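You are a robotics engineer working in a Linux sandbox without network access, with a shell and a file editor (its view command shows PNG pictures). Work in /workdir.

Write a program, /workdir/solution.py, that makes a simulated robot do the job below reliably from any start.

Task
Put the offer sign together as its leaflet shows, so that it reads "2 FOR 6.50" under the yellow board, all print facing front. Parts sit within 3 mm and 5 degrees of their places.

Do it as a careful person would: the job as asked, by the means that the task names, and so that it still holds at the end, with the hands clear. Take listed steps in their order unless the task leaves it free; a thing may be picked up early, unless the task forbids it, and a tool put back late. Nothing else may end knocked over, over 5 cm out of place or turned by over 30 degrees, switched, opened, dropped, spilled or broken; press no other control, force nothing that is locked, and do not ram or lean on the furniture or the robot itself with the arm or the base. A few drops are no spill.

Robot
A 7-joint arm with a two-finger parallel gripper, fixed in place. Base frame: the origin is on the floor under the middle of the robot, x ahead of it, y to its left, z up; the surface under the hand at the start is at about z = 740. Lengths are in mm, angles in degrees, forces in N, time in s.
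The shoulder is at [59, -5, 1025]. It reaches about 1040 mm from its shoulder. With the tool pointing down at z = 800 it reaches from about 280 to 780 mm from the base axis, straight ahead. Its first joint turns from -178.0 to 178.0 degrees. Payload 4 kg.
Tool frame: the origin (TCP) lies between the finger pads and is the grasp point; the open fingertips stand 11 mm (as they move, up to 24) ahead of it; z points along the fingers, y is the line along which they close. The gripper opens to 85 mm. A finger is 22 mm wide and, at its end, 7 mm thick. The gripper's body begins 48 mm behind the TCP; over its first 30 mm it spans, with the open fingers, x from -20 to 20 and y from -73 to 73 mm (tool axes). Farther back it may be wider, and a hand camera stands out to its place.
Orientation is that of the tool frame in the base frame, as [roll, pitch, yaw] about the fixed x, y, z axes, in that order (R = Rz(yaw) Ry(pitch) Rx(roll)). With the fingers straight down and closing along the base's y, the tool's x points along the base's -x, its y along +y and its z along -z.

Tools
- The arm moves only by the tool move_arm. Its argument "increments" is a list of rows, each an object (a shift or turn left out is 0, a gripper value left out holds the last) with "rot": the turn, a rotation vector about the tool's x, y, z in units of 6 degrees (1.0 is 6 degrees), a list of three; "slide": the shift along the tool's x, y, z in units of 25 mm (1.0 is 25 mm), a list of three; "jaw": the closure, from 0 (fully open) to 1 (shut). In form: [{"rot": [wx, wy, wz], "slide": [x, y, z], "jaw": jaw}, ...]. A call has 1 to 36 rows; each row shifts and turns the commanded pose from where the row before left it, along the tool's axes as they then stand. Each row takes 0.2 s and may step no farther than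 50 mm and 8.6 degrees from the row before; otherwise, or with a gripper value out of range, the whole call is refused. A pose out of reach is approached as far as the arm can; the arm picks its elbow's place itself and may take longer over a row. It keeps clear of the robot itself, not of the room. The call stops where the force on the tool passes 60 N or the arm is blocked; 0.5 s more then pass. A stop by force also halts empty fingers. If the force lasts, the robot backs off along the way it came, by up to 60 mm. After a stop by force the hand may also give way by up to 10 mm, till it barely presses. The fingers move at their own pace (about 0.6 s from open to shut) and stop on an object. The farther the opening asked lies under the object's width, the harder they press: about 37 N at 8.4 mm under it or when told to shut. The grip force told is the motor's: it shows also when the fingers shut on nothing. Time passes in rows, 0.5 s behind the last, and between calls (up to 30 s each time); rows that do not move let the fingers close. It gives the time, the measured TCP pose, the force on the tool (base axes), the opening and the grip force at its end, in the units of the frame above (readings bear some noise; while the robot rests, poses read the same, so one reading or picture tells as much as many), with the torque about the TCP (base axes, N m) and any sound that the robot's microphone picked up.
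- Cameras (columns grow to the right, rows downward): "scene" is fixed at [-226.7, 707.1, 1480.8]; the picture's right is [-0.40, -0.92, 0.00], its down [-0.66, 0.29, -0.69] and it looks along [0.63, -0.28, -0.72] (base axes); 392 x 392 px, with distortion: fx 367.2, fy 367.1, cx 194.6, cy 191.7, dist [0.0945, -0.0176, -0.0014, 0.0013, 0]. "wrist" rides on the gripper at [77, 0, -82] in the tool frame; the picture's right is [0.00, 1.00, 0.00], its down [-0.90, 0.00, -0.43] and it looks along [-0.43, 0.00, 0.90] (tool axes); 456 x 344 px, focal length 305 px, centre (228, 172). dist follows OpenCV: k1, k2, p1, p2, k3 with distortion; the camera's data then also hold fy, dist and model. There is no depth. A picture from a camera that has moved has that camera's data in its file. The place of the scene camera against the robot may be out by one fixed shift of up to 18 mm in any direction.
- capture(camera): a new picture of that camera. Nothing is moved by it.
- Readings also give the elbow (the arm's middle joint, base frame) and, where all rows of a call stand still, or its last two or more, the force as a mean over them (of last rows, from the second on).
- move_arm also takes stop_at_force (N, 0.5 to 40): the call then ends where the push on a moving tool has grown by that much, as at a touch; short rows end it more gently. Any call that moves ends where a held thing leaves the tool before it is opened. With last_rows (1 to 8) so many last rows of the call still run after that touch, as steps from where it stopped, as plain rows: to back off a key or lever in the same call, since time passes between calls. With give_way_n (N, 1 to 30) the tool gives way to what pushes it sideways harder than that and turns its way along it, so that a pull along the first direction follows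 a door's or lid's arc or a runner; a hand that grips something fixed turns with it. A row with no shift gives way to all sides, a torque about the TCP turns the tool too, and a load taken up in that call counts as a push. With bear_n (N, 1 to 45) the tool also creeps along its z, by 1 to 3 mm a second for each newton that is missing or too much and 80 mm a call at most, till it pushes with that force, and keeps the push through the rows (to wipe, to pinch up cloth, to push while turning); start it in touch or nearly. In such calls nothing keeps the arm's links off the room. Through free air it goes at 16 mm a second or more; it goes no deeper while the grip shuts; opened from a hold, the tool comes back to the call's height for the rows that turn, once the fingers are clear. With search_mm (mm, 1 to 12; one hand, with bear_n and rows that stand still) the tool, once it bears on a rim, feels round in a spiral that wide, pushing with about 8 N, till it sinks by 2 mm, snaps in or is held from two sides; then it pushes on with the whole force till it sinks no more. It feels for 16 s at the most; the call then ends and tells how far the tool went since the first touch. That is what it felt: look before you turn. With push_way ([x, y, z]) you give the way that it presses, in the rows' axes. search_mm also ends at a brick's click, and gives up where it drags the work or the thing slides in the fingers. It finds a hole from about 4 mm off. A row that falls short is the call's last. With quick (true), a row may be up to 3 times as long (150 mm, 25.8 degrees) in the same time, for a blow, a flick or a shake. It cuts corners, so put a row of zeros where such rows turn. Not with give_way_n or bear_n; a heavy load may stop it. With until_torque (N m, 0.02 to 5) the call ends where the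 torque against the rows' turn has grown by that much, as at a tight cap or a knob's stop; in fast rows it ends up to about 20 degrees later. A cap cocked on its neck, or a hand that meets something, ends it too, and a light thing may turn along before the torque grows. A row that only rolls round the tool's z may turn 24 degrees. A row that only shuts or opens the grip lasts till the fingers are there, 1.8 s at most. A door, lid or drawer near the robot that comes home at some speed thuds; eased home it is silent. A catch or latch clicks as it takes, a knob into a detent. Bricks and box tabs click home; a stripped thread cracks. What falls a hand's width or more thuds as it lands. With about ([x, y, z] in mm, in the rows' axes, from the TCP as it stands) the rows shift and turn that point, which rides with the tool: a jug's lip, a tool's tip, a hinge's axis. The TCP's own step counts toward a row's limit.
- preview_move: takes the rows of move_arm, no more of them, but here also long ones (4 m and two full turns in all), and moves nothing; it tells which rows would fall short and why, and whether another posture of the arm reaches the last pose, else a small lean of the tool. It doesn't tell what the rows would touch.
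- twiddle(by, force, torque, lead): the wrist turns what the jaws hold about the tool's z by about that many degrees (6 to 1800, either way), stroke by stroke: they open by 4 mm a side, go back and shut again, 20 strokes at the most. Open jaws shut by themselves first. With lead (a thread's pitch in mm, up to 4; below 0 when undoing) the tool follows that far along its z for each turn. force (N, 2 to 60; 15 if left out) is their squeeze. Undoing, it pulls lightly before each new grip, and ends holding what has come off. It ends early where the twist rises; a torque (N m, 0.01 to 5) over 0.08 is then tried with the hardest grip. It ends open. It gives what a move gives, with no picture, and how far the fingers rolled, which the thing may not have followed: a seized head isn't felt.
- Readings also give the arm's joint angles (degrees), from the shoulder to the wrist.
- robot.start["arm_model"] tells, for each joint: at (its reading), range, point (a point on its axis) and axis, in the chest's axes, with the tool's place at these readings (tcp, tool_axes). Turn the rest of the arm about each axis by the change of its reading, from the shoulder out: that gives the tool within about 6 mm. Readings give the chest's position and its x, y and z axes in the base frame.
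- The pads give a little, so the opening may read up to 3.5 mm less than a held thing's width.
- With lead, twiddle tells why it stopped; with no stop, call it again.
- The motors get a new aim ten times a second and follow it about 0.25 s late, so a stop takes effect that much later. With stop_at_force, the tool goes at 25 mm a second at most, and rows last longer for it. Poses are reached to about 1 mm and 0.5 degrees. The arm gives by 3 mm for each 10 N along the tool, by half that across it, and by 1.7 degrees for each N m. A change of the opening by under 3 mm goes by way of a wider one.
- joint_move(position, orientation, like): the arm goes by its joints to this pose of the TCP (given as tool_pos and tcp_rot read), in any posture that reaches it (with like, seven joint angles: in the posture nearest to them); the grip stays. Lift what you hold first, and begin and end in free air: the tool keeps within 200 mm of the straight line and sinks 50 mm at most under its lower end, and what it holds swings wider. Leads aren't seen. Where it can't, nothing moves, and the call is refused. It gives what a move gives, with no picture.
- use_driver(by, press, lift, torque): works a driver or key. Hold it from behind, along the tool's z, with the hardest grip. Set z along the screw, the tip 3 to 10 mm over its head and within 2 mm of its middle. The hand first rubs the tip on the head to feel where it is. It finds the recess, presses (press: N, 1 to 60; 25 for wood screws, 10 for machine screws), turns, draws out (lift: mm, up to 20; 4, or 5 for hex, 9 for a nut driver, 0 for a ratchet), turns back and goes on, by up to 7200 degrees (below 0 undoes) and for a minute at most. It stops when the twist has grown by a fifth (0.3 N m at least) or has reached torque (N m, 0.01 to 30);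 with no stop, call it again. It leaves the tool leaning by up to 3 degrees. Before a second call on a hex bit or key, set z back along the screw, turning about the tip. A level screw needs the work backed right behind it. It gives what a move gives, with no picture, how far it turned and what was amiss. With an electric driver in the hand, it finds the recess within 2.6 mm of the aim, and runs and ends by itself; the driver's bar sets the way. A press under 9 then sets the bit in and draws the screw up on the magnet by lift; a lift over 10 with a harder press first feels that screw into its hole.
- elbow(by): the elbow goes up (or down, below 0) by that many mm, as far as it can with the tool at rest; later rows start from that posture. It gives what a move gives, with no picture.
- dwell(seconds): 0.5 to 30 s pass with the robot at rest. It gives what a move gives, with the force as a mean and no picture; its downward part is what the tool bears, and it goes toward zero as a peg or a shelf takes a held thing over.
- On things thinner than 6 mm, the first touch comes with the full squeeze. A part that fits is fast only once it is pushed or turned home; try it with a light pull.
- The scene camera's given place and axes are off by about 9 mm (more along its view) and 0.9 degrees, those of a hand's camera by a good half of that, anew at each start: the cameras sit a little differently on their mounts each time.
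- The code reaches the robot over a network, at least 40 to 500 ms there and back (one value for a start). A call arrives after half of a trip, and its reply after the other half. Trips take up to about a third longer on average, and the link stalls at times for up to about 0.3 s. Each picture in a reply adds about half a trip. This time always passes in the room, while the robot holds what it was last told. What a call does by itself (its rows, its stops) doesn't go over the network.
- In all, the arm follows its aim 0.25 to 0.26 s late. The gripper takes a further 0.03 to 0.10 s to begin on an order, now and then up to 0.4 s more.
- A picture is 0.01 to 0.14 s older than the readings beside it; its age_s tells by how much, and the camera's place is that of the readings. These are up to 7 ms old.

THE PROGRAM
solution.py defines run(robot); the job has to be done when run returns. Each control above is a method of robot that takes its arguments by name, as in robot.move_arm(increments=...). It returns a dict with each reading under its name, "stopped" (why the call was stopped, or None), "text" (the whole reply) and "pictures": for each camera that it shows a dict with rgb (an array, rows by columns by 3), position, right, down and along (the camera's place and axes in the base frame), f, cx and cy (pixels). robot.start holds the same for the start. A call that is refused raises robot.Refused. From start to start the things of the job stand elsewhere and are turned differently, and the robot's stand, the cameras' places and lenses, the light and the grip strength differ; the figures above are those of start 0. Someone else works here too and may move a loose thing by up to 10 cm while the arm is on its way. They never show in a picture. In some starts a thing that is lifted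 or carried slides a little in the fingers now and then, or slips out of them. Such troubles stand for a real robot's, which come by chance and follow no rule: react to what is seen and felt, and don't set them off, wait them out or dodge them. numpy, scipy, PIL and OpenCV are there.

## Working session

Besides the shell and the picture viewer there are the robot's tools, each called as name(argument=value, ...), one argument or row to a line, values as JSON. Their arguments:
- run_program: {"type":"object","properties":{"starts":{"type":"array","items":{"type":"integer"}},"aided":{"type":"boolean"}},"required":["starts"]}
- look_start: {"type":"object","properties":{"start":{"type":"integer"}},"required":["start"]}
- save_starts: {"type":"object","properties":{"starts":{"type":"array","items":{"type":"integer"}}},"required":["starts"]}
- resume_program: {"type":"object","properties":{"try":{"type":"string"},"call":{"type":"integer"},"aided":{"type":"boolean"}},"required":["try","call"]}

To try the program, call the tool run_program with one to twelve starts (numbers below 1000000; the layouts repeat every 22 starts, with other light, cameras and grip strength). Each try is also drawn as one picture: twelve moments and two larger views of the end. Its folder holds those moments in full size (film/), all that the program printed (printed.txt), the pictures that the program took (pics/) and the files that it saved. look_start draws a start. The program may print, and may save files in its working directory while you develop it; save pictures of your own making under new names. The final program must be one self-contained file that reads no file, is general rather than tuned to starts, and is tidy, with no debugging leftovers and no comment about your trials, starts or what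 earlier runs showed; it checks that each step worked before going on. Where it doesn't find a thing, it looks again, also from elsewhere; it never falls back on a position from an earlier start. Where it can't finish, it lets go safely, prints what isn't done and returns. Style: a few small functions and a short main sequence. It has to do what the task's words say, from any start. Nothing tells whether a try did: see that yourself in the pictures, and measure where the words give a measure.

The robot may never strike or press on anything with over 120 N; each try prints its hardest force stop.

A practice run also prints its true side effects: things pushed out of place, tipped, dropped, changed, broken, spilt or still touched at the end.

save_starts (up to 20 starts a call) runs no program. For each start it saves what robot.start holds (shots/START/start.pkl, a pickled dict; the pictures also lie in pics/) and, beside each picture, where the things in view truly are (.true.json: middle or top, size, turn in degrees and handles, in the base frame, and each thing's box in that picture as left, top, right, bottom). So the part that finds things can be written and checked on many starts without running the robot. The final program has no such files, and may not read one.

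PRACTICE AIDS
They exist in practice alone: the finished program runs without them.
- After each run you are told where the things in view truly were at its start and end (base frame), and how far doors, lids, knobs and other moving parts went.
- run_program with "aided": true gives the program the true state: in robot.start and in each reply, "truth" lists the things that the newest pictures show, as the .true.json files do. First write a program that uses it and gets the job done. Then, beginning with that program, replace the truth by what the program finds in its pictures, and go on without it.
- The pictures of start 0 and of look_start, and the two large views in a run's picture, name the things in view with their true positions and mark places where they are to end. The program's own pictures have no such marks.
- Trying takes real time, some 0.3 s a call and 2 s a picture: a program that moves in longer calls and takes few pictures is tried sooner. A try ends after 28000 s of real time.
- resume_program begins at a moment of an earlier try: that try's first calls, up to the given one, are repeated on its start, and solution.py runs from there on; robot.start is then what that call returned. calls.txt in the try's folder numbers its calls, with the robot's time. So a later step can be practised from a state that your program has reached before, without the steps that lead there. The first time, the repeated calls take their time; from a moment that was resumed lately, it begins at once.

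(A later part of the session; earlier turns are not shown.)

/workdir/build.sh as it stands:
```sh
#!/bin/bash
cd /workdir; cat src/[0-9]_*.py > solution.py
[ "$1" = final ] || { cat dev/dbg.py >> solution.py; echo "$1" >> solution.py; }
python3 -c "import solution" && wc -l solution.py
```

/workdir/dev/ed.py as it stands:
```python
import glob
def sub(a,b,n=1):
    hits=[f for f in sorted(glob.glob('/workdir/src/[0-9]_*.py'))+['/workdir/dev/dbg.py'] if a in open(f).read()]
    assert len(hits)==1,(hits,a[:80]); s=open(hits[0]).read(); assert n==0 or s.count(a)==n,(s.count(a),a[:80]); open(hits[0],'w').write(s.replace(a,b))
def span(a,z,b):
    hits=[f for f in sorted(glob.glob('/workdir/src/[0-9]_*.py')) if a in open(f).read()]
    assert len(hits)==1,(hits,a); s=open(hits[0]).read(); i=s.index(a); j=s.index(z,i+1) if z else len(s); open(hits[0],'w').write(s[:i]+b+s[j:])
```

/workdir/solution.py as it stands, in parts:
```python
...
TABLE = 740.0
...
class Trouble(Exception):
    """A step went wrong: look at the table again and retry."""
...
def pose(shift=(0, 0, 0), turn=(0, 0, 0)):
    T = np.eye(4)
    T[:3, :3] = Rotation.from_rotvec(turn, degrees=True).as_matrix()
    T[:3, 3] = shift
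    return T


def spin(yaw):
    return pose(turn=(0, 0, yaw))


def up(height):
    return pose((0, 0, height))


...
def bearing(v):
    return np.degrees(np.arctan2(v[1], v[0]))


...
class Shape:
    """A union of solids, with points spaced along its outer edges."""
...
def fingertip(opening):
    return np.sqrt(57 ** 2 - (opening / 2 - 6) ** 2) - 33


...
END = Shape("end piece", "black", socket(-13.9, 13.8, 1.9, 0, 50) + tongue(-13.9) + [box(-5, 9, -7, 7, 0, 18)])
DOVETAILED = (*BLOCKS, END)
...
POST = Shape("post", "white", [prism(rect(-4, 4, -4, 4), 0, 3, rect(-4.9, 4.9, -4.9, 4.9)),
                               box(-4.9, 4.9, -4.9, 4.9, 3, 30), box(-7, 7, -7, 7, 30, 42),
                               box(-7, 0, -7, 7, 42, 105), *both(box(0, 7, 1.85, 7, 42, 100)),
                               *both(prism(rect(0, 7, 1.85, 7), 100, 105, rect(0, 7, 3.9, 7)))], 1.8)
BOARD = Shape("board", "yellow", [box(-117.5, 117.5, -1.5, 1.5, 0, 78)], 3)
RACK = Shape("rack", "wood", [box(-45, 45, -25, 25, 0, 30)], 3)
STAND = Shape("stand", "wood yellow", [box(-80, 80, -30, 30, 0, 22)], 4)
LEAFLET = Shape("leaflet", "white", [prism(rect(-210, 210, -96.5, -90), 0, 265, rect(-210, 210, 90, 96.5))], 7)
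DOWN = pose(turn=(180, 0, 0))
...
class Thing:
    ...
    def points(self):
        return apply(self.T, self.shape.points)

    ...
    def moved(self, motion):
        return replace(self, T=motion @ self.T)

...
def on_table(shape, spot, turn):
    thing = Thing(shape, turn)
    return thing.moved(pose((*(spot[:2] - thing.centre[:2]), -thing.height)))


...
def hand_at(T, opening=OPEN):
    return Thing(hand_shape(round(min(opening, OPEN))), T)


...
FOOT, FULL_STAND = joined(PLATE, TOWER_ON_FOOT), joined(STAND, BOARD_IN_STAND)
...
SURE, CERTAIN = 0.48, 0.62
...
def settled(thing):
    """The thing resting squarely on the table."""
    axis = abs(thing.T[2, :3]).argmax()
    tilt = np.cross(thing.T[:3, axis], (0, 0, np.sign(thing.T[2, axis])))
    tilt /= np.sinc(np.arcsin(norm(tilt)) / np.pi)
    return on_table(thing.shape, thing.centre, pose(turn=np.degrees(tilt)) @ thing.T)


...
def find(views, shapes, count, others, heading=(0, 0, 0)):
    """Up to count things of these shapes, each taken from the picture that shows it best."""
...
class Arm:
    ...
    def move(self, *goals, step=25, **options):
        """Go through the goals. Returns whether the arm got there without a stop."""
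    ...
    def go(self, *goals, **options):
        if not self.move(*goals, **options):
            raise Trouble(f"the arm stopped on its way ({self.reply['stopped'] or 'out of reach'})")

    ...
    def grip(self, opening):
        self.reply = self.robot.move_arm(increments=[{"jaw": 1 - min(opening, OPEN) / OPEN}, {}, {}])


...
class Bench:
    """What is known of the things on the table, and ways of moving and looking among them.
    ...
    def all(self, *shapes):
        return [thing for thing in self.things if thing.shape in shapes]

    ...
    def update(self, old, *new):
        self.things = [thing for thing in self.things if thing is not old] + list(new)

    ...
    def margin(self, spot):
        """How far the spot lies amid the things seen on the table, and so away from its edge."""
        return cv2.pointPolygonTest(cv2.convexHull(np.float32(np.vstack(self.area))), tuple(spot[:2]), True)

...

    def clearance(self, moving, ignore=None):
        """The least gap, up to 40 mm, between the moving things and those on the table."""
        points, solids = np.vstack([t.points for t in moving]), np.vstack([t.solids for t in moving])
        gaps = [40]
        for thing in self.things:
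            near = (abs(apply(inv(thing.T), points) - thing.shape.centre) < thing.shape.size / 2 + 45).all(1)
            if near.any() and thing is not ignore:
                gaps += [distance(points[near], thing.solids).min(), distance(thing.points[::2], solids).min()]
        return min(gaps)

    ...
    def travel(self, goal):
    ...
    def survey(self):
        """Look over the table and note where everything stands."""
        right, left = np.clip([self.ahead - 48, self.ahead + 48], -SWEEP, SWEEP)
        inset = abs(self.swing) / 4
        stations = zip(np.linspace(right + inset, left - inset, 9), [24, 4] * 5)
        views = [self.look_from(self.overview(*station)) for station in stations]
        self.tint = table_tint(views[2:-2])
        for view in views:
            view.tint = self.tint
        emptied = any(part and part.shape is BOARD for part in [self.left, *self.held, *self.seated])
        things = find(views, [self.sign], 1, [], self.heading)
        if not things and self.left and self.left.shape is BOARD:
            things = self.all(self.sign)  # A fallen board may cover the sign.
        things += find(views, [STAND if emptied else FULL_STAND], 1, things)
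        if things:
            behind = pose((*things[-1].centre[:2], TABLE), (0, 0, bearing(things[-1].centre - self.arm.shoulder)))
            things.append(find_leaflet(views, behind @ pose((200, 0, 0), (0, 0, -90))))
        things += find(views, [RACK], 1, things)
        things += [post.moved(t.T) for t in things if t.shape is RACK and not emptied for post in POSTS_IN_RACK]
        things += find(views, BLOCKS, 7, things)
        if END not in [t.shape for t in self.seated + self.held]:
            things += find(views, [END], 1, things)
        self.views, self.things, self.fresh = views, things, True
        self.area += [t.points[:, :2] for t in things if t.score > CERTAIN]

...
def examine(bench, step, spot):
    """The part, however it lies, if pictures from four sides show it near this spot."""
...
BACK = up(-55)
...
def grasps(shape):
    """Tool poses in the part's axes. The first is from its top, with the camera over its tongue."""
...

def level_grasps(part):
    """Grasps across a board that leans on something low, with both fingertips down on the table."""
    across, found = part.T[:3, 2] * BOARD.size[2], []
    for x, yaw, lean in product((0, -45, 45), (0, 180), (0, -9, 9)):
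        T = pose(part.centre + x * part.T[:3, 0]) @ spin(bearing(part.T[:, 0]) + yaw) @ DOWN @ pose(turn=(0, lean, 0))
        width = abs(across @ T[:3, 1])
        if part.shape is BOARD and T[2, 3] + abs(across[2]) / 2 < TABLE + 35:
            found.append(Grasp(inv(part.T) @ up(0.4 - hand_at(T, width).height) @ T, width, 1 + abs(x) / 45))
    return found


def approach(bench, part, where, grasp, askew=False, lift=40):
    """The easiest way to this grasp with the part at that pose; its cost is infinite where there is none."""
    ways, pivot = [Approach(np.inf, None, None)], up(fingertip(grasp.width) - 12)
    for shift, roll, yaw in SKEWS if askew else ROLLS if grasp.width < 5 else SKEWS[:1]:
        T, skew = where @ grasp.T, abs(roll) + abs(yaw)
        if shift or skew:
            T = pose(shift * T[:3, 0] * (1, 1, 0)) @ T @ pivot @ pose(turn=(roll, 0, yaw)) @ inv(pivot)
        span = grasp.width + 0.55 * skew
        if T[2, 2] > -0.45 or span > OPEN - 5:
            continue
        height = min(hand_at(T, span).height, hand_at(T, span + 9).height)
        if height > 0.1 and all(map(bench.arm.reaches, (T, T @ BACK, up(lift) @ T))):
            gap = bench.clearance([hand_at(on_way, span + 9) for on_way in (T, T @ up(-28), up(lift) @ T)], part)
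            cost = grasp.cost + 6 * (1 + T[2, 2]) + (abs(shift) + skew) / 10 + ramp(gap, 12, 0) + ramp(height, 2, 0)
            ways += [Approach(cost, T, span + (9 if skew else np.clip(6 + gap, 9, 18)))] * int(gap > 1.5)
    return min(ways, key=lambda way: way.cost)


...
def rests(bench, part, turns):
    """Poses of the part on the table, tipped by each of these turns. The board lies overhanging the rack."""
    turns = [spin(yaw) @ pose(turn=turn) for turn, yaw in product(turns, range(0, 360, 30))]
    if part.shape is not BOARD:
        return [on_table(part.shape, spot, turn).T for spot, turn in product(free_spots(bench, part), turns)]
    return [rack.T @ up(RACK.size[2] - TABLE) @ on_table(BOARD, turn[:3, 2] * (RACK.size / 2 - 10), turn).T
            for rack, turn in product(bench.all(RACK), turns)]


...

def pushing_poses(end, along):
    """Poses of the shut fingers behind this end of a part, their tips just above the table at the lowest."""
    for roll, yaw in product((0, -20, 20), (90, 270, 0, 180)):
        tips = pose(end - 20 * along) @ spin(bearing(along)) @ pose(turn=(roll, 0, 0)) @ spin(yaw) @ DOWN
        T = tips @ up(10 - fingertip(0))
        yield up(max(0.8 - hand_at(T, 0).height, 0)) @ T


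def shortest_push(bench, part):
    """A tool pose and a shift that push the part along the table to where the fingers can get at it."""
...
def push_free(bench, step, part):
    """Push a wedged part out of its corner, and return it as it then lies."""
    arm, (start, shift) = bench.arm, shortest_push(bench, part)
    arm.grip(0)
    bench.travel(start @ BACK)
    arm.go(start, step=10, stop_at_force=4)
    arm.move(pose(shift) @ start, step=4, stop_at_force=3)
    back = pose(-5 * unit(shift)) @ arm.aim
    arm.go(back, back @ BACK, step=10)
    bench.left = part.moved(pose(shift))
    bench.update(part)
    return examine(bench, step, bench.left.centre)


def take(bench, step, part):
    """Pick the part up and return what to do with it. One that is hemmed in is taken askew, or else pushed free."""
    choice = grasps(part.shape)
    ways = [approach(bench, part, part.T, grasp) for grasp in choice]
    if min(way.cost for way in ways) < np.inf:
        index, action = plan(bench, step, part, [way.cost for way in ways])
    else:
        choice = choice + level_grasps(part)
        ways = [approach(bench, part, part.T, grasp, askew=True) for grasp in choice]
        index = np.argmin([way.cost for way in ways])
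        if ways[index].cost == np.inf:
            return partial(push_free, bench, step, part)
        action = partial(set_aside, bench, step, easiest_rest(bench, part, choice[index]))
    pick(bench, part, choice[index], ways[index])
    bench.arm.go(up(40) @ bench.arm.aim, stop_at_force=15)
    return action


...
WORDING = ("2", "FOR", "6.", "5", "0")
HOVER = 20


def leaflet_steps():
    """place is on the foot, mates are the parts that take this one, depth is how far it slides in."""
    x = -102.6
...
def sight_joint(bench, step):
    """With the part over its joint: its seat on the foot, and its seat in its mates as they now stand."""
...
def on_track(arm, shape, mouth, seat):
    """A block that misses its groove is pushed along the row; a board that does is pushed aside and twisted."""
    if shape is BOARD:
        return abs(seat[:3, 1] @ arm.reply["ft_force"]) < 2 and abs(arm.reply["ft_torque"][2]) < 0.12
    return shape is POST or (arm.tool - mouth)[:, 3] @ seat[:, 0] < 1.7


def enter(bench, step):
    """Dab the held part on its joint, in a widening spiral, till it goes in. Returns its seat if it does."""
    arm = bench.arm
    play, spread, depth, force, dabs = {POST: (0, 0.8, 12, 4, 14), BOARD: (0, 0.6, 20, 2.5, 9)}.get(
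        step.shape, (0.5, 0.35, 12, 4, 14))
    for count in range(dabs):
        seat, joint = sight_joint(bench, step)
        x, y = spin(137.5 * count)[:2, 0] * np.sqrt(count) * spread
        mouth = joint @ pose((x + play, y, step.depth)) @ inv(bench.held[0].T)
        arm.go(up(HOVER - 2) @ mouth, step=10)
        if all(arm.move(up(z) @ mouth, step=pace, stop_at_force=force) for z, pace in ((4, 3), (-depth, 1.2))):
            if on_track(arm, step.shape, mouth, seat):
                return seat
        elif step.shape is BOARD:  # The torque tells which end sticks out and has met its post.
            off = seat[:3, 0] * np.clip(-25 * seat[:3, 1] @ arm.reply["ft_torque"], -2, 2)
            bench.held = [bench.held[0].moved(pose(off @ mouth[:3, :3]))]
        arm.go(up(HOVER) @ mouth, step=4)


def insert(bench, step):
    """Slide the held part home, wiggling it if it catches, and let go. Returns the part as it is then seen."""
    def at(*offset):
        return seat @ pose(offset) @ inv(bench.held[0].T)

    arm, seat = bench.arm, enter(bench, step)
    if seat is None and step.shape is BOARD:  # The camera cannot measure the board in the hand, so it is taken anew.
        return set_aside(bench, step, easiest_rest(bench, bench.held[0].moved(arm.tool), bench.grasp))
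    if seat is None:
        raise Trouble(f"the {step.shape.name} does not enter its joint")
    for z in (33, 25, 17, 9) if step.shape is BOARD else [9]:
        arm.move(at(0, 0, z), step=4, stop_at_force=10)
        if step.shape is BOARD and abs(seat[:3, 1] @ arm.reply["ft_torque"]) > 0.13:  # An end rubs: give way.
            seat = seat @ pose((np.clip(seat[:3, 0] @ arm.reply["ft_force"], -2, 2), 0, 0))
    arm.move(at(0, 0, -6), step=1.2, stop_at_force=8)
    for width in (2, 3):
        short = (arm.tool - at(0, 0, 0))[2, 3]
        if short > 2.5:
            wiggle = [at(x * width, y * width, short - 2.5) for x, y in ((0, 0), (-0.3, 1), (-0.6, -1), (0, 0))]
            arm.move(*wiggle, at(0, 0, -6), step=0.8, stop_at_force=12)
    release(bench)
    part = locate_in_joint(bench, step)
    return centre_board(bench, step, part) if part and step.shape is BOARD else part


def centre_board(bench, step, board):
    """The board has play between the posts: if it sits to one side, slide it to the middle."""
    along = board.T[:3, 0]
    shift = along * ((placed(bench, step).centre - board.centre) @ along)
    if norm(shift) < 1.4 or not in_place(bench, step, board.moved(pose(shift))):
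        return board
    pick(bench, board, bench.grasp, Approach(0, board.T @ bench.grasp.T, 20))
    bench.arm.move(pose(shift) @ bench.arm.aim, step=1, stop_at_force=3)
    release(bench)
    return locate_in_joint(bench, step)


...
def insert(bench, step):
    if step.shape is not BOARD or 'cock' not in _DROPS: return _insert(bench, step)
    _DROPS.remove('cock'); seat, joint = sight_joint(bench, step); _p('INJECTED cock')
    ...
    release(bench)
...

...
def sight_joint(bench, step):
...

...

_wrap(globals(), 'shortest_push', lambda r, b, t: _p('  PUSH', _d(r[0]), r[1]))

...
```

```bash
cd /workdir && python3 - <<'EOF'
exec(open('dev/ed.py').read())
sub("def clearance(self, moving, ignore=None):","def clearance(self, moving, *ignored):")
sub("if near.any() and thing is not ignore:","if near.any() and thing not in ignored:")
sub('''    return [rack.T @ up(RACK.size[2] - TABLE) @ on_table(BOARD, turn[:3, 2] * (RACK.size / 2 - 10), turn).T
            for rack, turn in product(bench.all(RACK), turns)]
''','''    boards = [on_table(BOARD, turn[:3, 2] * (RACK.size / 2 - 10), turn).moved(rack.T @ up(RACK.size[2] - TABLE))
              for rack, turn in product(bench.all(RACK), turns)]
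    return [board.T for board in boards if bench.clearance([board], part, *bench.all(RACK, STAND)) > 10]
''')
sub("arm.move(pose(shift) @ start, step=4, stop_at_force=3)","arm.move(pose(shift) @ start, step=4, stop_at_force=8)")
sub('''    bench.arm.move(pose(shift) @ bench.arm.aim, step=1, stop_at_force=3)
''','''    for goal in [pose(shift) @ bench.arm.tool] * 2:  # The second move makes up for what the first fell short.
        bench.arm.move(goal, step=1, stop_at_force=6)
''')
span('def enter','def insert','''def caught(arm, shape, seat):
    """Whether one end of the board rests on its post: a torque that no push along the board explains."""
    torque, push = seat[:3, 1] @ arm.reply["ft_torque"], seat[:3, 0] @ arm.reply["ft_force"]
    return shape is BOARD and min(abs(torque), abs(torque + 0.07 * push)) > 0.11


def enter(bench, step):
    """Dab the held part on its joint, in a widening spiral, till it goes in. Returns its seat if it does."""
    arm, shape, way = bench.arm, step.shape, DABBING.get(step.shape, DABBING[END])
    for count in range(way.tries):
        seat, joint = sight_joint(bench, step)
        x, y = spin(137.5 * count)[:2, 0] * np.sqrt(count) * way.spread
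        mouth = joint @ pose((x + way.play, y, step.depth)) @ inv(bench.held[0].T)
        arm.go(up(HOVER - 2) @ mouth, step=10)
        if all(arm.move(up(z) @ mouth, step=3 if z > 0 else 1.2, stop_at_force=way.force)
               and not caught(arm, shape, seat) for z in way.heights):
            if on_track(arm, shape, mouth, seat):
                return seat
        elif shape is BOARD:  # The torque tells which end sticks out farther than was thought.
            off = seat[:3, 0] * np.clip(-20 * seat[:3, 1] @ arm.reply["ft_torque"], -3, 3)
            bench.held = [bench.held[0].moved(pose(off @ mouth[:3, :3]))]
        arm.go(up(HOVER) @ mouth, step=4)


''')
sub('''HOVER = 20
''','''HOVER = 20
Dabbing = namedtuple("Dabbing", "play spread heights force tries")
DABBING = {END: Dabbing(0.5, 0.35, (4, -12), 4, 14), POST: Dabbing(0, 0.8, (4, -12), 4, 14),
           BOARD: Dabbing(0, 0.6, (4, -3, -8, -20), 2.5, 9)}
''')
EOF
./build.sh final; cat > dev/stuck.py <<'EOF'
import sys,pickle,glob; sys.path.insert(0,'/workdir')
from solution import *
import solution as S
np.set_printoptions(precision=2,suppress=True)
KN={(s.name,len(s.solids),round(s.size[0])):s for s in (*DOVETAILED,POST,BOARD,RACK,STAND,LEAFLET)}
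def unp(p):
    sh=KN.get((p[0],len(p[2]),round(np.ptp(p[2][...,0])))) or Shape(p[0],' '.join(p[1]),p[2],p[3])
    return Thing(sh,p[4],p[5],p[6])
class R: start=pickle.load(open('/workdir/shots/0/start.pkl','rb'))
def load(run,k=-1):
    b=Bench(R); f=sorted(glob.glob('/workdir/runs/%s/fallen*.pkl'%run))[k]
    ns,part,spot,o=pickle.load(open(f,'rb')); d=pickle.load(open('/workdir/runs/%s/v%03d.pkl'%(run,ns[-1]),'rb'))
    first=[unp(t) for t in pickle.load(open('/workdir/runs/%s/v026.pkl'%run,'rb'))['things']]
    b.area=[t.points[:,:2] for t in first if t.score>CERTAIN]; b.ahead=d['ahead']
    part=unp(part); b.things=[unp(t) for t in d['things'] if t[0]!='stand']+[Thing(STAND,t.T) for t in first if t.shape.name=='stand']+[part]
    return b,part
def why(b,part,where,gs):
    from collections import Counter; c=Counter()
    for g in gs:
        T=where@g.T
        if T[2,2]>-0.45: continue
        k='w%.0f '%g.width
        if hand_at(T,g.width).height<=0.1: c[k+'low']+=1
        elif not all(map(b.arm.reaches,(T,T@BACK,up(40)@T))): c[k+'reach']+=1
        else: c[k+'gap %s'%(b.clearance([hand_at(T,g.width+9)],part)>1.5)]+=1
    return dict(c)
if __name__=='__main__':
  for run in sys.argv[1:]:
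    b,part=load(run); gs=grasps(BOARD)+level_grasps(part)
    print(run,part.centre,part.T[2,:3],len(gs),why(b,part,part.T,gs),min(approach(b,part,part.T,g,True).cost for g in gs))
    print('  clearance',[(t.shape.name,round(b.clearance([part],*[u for u in b.things if u is not t]),1)) for t in b.things if t is not part],'margin',b.margin(part.centre))
    try: T,s=shortest_push(b,part); print('  push',T[:3,3],s)
    except Trouble as e: print('  ',e)
EOF
python3 dev/stuck.py 050_start615 050_start618 050_start626
```

```text
1557 solution.py
050_start615 [383.63 612.16 763.72] [-0.   -1.   -0.08] 444 {'w78 gap False': 102, 'w78 reach': 34, 'w78 low': 24} inf
  clearance [('leaflet', 40), ('rack', 40), ('block', 40), ('block', 40), ('foot', np.float64(2.1)), ('stand', np.float64(0.8))] margin 69.28949803105169
   the fingers cannot get at the board
050_start618 [378.38 629.11 763.1 ] [ 0.02 -0.98 -0.2 ] 444 {'w78 reach': 112, 'w78 gap False': 4, 'w78 low': 26, 'w76 gap False': 12, 'w76 reach': 6} inf
  clearance [('leaflet', np.float64(10.0)), ('rack', 40), ('block', 40), ('block', 40), ('foot', 40), ('stand', np.float64(0.2))] margin -3.8644909936495635
   the fingers cannot get at the board
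050_start626 [321.29 496.41 771.23] [ 0.   -0.65  0.76] 426 {'w3 reach': 104, 'w78 low': 124, 'w3 gap False': 6} inf
  clearance [('leaflet', 40), ('rack', 40), ('block', 40), ('block', 40), ('foot', np.float64(-2.1)), ('stand', np.float64(-1.9))] margin 181.70550308631994
   the fingers cannot get at the board
```

```bash
cd /workdir && cp -r src bak/src_051_push && python3 - <<'EOF'
exec(open('dev/ed.py').read())
span('def pushing_poses','def take','''def shortest_drag(bench, part):
    """A pose of the shut fingers on top of the part, and a shift that drags it to where they can get at it."""
    level, _, steep = np.argsort(abs(part.T[2, :3]))
    normal, choice = part.T[:3, steep] * np.sign(part.T[2, steep]), grasps(part.shape) + level_grasps(part)
    top = pose(part.centre + normal * part.shape.size[steep] / 2) @ spin(bearing(part.T[:, level])) @ up(5)
    for length, heading in product(range(30, 211, 30), range(0, 360, 45)):
        along = (top @ spin(heading))[:3, 0]
        along[2] = max(-along @ normal / normal[2], 0)
        path = [pose(along * way) for way in range(0, length + 1, 15)]
        free = bench.clearance([part.moved(shift) for shift in path], part) > -3
        if free and bench.margin(part.centre + length * along) > 10 and any(
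                approach(bench, part, path[-2] @ part.T, grasp).cost < np.inf for grasp in choice):
            for roll, yaw in product((0, -20, 20), range(0, 360, 45)):
                T = top @ spin(yaw) @ DOWN @ pose(turn=(roll, 0, 0)) @ up(-fingertip(0))
                poses = [T @ BACK, *path @ T, path[-1] @ T @ BACK]
                if all(map(bench.arm.reaches, poses)) and bench.clearance([hand_at(P, 0) for P in poses], part) > 3:
                    return T, length * along * (1, 1, 0)
    raise Trouble(f"the fingers cannot get at the {part.shape.name}")


def drag_free(bench, step, part):
    """Press on a wedged part and drag it out of its corner. Returns it as it then lies."""
    arm, (start, shift) = bench.arm, shortest_drag(bench, part)
    arm.grip(0)
    bench.travel(start @ BACK)
    arm.go(up(8) @ start, step=10, stop_at_force=4)
    arm.move(up(-10) @ start, step=1.2, stop_at_force=3)
    arm.move(pose(shift) @ arm.aim, step=3, bear_n=6)
    arm.go(arm.aim @ BACK, step=10)
    bench.left = part.moved(pose(shift))
    bench.update(part)
    return examine(bench, step, bench.left.centre)


''')
sub("partial(push_free,","partial(drag_free,")
sub("or else pushed free","or else dragged free")
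sub("'shortest_push'","'shortest_drag'")
sub('''        things = find(views, [self.sign], 1, [], self.heading)
        if not things and self.left and self.left.shape is BOARD:
            things = self.all(self.sign)  # A fallen board may cover the sign.
        things += find(views, [STAND if emptied else FULL_STAND], 1, things)
''','''        things, covered = [], self.left and self.left.shape is BOARD  # A fallen board may hide what lies under it.
        for shape, heading in (self.sign, self.heading), (STAND if emptied else FULL_STAND, (0, 0, 0)):
            found = find(views, [shape], 1, things, heading)
            unclear = covered and self.all(shape) and not any(thing.score > CERTAIN for thing in found)
            things += self.all(shape) if unclear else found
''')
EOF
sed -i 's/shortest_push/shortest_drag/' dev/stuck.py; ./build.sh final; awk 'length>120' solution.py; time python3 dev/stuck.py 050_start615 050_start618 050_start626 | grep -v clearance; ./build.sh && cat dev/res608.py >> solution.py
```

```text
1553 solution.py
050_start615 [383.63 612.16 763.72] [-0.   -1.   -0.08] 444 {'w78 gap False': 102, 'w78 reach': 34, 'w78 low': 24} inf
  push [377.55 606.64 792.47] [22.23 20.15  0.  ]
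050_start618 [378.38 629.11 763.1 ] [ 0.02 -0.98 -0.2 ] 444 {'w78 reach': 112, 'w78 gap False': 4, 'w78 low': 26, 'w76 gap False': 12, 'w76 reach': 6} inf
  push [378.56 629.34 793.25] [-21.15 -21.28   0.  ]
050_start626 [321.29 496.41 771.23] [ 0.   -0.65  0.76] 426 {'w3 reach': 104, 'w78 low': 124, 'w3 gap False': 6} inf
  push [304.28 477.72 829.63] [ 44.3  -40.46   0.  ]
1703 solution.py
real	0m7.805s
user	0m8.249s
sys	0m0.182s
```

resume_program(
  try="044_start608",
  call=375,
)

```text
start 608: the program ran to its end; ended at 1442 s after 175 calls; force stops 0; side effects: none; picture: runs/051_start608/film.png
truly, at the start (base frame, mm): sign foot middle [243.0, 586.0, 771.0], turned 126.0 degrees; figure two block middle [451.0, 306.0, 765.0], turned -116.0 degrees; word block middle [236.0, 421.0, 765.0], turned 22.0 degrees; figure six block middle [341.0, 325.0, 765.0], turned -34.0 degrees; figure five block middle [18.0, 660.0, 765.0], turned 113.0 degrees; figure zero block middle [83.0, 697.0, 765.0], turned 148.0 degrees; end piece middle [209.0, 821.0, 765.0], turned 32.0 degrees; grooved post middle [473.0, 499.0, 798.0], turned -111.0 degrees; grooved post middle [521.0, 480.0, 798.0], turned -111.0 degrees; offer board middle [381.0, 683.0, 785.0], turned -56.0 degrees; figure eight block middle [122.0, 536.0, 765.0], turned -50.0 degrees
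truly, at the end (base frame, mm): sign foot middle [244.0, 586.0, 771.0], turned 126.0 degrees; figure two block middle [296.0, 515.0, 777.0], turned 125.0 degrees; word block middle [269.0, 553.0, 777.0], turned 126.0 degrees; figure six block middle [239.0, 595.0, 777.0], turned 126.0 degrees; figure five block middle [216.0, 627.0, 777.0], turned 125.0 degrees; figure zero block middle [196.0, 655.0, 777.0], turned 125.0 degrees; end piece middle [178.0, 680.0, 777.0], turned 126.0 degrees; grooved post middle [314.0, 490.0, 824.0], turned 126.0 degrees; grooved post middle [175.0, 684.0, 824.0], turned -54.0 degrees; offer board middle [245.0, 587.0, 853.0], turned 125.0 degrees; figure eight block middle [119.0, 533.0, 765.0], turned -57.0 degrees; card holder middle [380.0, 683.0, 751.0], turned -57.0 degrees
truly, parts that move: brown mailer left inner wall turns from 90 (shut) to 0 (open) degrees: 0 at the start, 0 to 0 on the way, 0 at the end; brown mailer left wall top turns from 90 (shut) to 0 (open) degrees: 0 at the start, 0 to 0 on the way, 0 at the end; brown mailer left back ear turns from 90 (shut) to 0 (open) degrees: 0 at the start, 0 to 0 on the way, 0 at the end; brown mailer left outer wall turns from 90 (shut) to 0 (open) degrees: -0 at the start, -0 to -0 on the way, -0 at the end; brown mailer left lid wing turns from 90 (shut) to 0 (open) degrees: 0 at the start, 0 to 0 on the way, 0 at the end
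```

```bash
cd /workdir && grep "CHECK board 0\|PUSH\|PICKED\|FALLEN\|TROUBLE\|STRAIGHTEN True\|{'step'\|EXTRA" runs/051_start608/log.txt | sed 's/stopped.*//; s/skew.*//; s/.stop_at_force.://' | tr -s ' ' | cut -c1-150 | head -40
```

```text
 FALLEN board 0.79 pics [12, 13, 14, 15] [172.96 551.6 741.5 ] up [-0. 1. -0.]
 PUSH [173. 551.6 771.7] [ 52.1 -172.3 -0. ] [-66.5 99.89 0. ]
 move True {'step': 10, 4} err [0. 0.3 0.6] [-0.1 -0.2 0.1] F [-0.6, -0.5, -0.4] Tq [-0.01, -0.04, 0.0] w 0.0 call 44
 move False {'step': 1.2, 3} err [ 0.7 0.6 -4.9] [-0.1 -0.2 0.1] F [1.5, -0.2, 1.4] Tq [-0.01, 0.02, 0.02] w 0.0 
 move True {'step': 10} err [-0.3 -1.8 4.2] [ 0. 0. -0.] F [-0.8, -0.5, 0.8] Tq [0.0, 0.01, 0.01] w 0.0 call 48
 FALLEN board 0.81 pics [17, 18, 19, 20] [106.9 649.5 741.5] up [0. 1. 0.]
 move True {'step': 1, 3} err [1.3 1.4 0.7] [-0.3 -0.1 0.4] F [0.3, 0.6, 0.8] Tq [-0.02, -0.03, 0.01] w 85.3 call 68
 PICKED board grasp [ 45. -12.5 39. ] [-90. -0. -0.] 
 move False {'step': 2, 3} err [ 1.2 -0.2 -4.4] [ 0.2 0. -0.2] F [-1.1, -0.1, -0.3] Tq [0.03, 0.02, -0.01] w 78.2 
 FALLEN board 0.77 pics [24, 25, 26, 27] [506.71 471.59 772.45] up [-0. 1. -0.01]
 PICKED board grasp [-47.8 -0. 71.6] [ 0. 171. 0.] 
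 move True {'step': 3, 2.5} err [-0. -0.8 -0.4] [-0. 0.1 -0.2] F [-0.1, 0.1, -0.3] Tq [-0.03, -0.04, -0.01] w 2.8 call 100
 move True {'step': 1.2, 2.5} err [ 0.3 -0.5 0.3] [-0. 0.1 -0.2] F [-0.2, -0.1, -0.6] Tq [0.01, -0.02, 0.04] w 2.8 call 101
 move True {'step': 1.2, 2.5} err [-0.7 0.1 -0.6] [-0. 0.1 -0.2] F [0.6, -0.1, -0.1] Tq [0.01, 0.03, -0.01] w 2.8 call 102
 move True {'step': 1.2, 2.5} err [ 0.5 0.4 -0.3] [ 0. -0.5 0.2] F [-0.6, -0.6, 1.7] Tq [0.17, 0.17, 0.01] w 2.8 call 103
 move True {'step': 3, 2.5} err [-0.6 0.8 -1.6] [-0.1 0. 0.1] F [0.5, -0.1, -0.5] Tq [-0.03, 0.04, 0.0] w 2.8 call 108
 move True {'step': 1.2, 2.5} err [ 1.1 -1.2 -0.2] [ 0.2 0.2 -0.2] F [0.2, -1.0, -0.2] Tq [-0.03, -0.01, -0.04] w 2.8 call 109
 move True {'step': 1.2, 2.5} err [-0.6 1. -0.3] [ 0.2 0.2 -0.2] F [-0.4, -0.4, 0.1] Tq [-0.01, 0.0, 0.02] w 2.8 call 110
 move True {'step': 1.2, 2.5} err [ 0.6 0.5 -0.4] [-0.1 -0.4 -0.2] F [0.5, 0.0, 0.6] Tq [0.0, 0.01, 0.02] w 2.8 call 111
 move True {'step': 4, 10} err [ 1.2 0.7 -0.3] [-0.2 -0.4 0.3] F [-0.2, 0.4, -0.4] Tq [0.01, 0.02, 0.04] w 2.8 call 112
 move True {'step': 4, 10} err [-1.1 -0.2 0.7] [ 0.2 0.1 -0.2] F [-0.3, -0.6, -0.5] Tq [-0.02, 0.0, -0.01] w 2.8 call 113
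 move True {'step': 4, 10} err [-0.3 0.2 1.4] [0.2 0.2 0.2] F [0.0, -0.1, -0.5] Tq [-0.08, -0.01, 0.01] w 2.8 call 114
 move True {'step': 4, 10} err [ 0.2 0.1 -1. ] [-0.3 0. 0.3] F [-1.2, -0.6, 0.0] Tq [-0.03, 0.01, -0.01] w 2.8 call 115
 move False {'step': 1.2, 8} err [ -2.2 0.6 -10.8] [-0. -0.2 -0.1] F [-1.6, 2.1, 1.2] Tq [0.09, 0.07, -0.01] w 2.8 
 move True {'step': 0.8, 12} err [-5.1 -0. -5.2] [ 0. -0.4 -0.3] F [-4.0, 4.5, 8.0] Tq [-0.05, 0.03, -0.04] w 3.2 call 117
 CHECK board 0.90 [ 2.6 -0.1 3.5] [-0.3 -2.4 -0.2]
 PICKED board grasp [-0. -0. 71.8] [ 0. 180. 0.] 
 move True {'step': 3, 2.5} err [ 0.1 0.6 -0.9] [0.1 0.2 0.1] F [0.5, 0.1, -0.9] Tq [0.02, 0.02, 0.02] w 2.9 call 137
 move True {'step': 1.2, 2.5} err [-0.4 -0.5 -1.3] [0.1 0.2 0.1] F [0.7, -0.3, -1.2] Tq [0.03, 0.0, 0.03] w 2.9 call 138
 move True {'step': 1.2, 2.5} err [0.5 0.3 0.1] [0.1 0.2 0.1] F [-0.2, 0.1, -0.6] Tq [-0.02, 0.05, 0.0] w 2.9 call 139
 move True {'step': 1.2, 2.5} err [1.1 1.2 0. ] [-0.1 -0.2 -0.4] F [0.9, -0.1, 0.2] Tq [0.0, -0.01, -0.02] w 2.9 call 140
 move True {'step': 4, 10} err [ 0.3 -0.3 0.1] [-0.1 -0.2 0.1] F [-0.9, -0.4, -0.4] Tq [-0.04, -0.01, 0.0] w 2.9 call 141
 move True {'step': 4, 10} err [ 0.1 0.6 -0.1] [-0.1 -0.2 0.1] F [0.2, 0.5, 0.3] Tq [-0.01, -0.01, 0.02] w 2.9 call 142
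 move True {'step': 4, 10} err [ 0.2 -0.4 0.5] [-0.1 -0.2 0.1] F [-0.8, 0.5, -0.4] Tq [0.0, -0.01, 0.04] w 2.9 call 143
 move True {'step': 4, 10} err [ 0.1 -0.1 -0.7] [0.3 0.4 0.1] F [-0.6, 0.1, 0.2] Tq [0.0, 0.03, 0.03] w 2.9 call 144
 move False {'step': 1.2, 8} err [-0.7 -0.7 -7.9] [-0. 0.2 0.1] F [-0.1, -0.4, 0.5] Tq [-0.02, -0.02, 0.02] w 2.9 
 CHECK board 0.91 [ 1.6 -0.3 1.8] [-0.5 0. -0.2]
 PICKED board grasp [-0. -0. 71.8] [ 0. 180. 0.] 
 move True {'step': 1, 6} err [ 0.8 0.7 -0. ] [0. 0. 0.1] F [0.4, -0.1, 0.1] Tq [-0.02, -0.04, 0.05] w 3.0 call 160
 move True {'step': 1, 6} err [-0.1 0.5 0.2] [ 0.1 -0. 0. ] F [-0.2, 0.4, 3.2] Tq [0.01, -0.01, -0.01] w 3.0 call 161
```

```bash
cd /workdir && python3 - <<'EOF'
exec(open('dev/ed.py').read())
span('def level_grasps','def approach','')
sub('''        choice = choice + level_grasps(part)
''','')
span('def shortest_drag','def drag_free','''def drags(bench, part, normal, heading):
    """Paths that slide the part to where the fingers can get at it, the shortest first."""
    for length, turn in product(range(30, 211, 30), range(0, 360, 45)):
        along = spin(heading + turn)[:3, 0]
        along[2] = max(-along @ normal / normal[2], 0)
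        path = [pose(along * way) for way in range(0, length + 1, 15)]
        end = part.moved(path[-2])
        end = settled(end) if bench.clearance([settled(end)], part) > 0 else end
        if bench.margin(end.centre) > 10 and bench.clearance([part.moved(shift) for shift in path], part) > -3:
            if any(approach(bench, part, end.T, grasp).cost < np.inf for grasp in grasps(part.shape)):
                yield path


def shortest_drag(bench, part):
    """A pose of the shut fingers just over the part, and the shift by which they are to drag it."""
    level, _, steep = np.argsort(abs(part.T[2, :3]))
    normal, heading = part.T[:3, steep] * np.sign(part.T[2, steep]), bearing(part.T[:, level])
    top = pose(part.centre + normal * part.shape.size[steep] / 2) @ up(5)
    for path in drags(bench, part, normal, heading):
        for roll, yaw in product((0, -20, 20), range(0, 360, 45)):
            T = top @ spin(heading + yaw) @ DOWN @ pose(turn=(roll, 0, 0)) @ up(-fingertip(0))
            poses = [T @ BACK, *path @ T, path[-1] @ T @ BACK]
            if all(map(bench.arm.reaches, poses)) and bench.clearance([hand_at(P, 0) for P in poses], part) > 3:
                return T, path[-1][:3, 3] * (1, 1, 0)
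    raise Trouble(f"the fingers cannot get at the {part.shape.name}")


''')
EOF
./build.sh final; awk 'length>120' solution.py; python3 dev/stuck.py 050_start615 050_start618 050_start626 | grep -v clearance; cat > /tmp/s2.py <<'EOF'
import sys; sys.path.insert(0,'/workdir/dev')
from stuck import *
for run,k in ('050_start619',0),('050_start617',0):
    b,part=load(run,k); print(run,part.centre,part.T[2,:3]); T,s=shortest_drag(b,part); print(T[:3,3],s)
EOF
python3 /tmp/s2.py; cp -r src bak/src_052; ./build.sh "_SETS=[['board']]"
```

```text
1548 solution.py
050_start619 [313.06 422.6  752.62] [ 0.   -0.95  0.3 ]
[313.44 422.84 782.73] [ 48.67 -75.7    0.  ]
050_start617 [268.15 601.49 741.5 ] [ 0. -1.  0.]
[268.15 601.49 771.68] [-51.47  30.83   0.  ]
1698 solution.pyTraceback (most recent call last):
  File "/workdir/dev/stuck.py", line 29, in <module>
    b,part=load(run); gs=grasps(BOARD)+level_grasps(part)
                                       ^^^^^^^^^^^^
NameError: name 'level_grasps' is not defined
```

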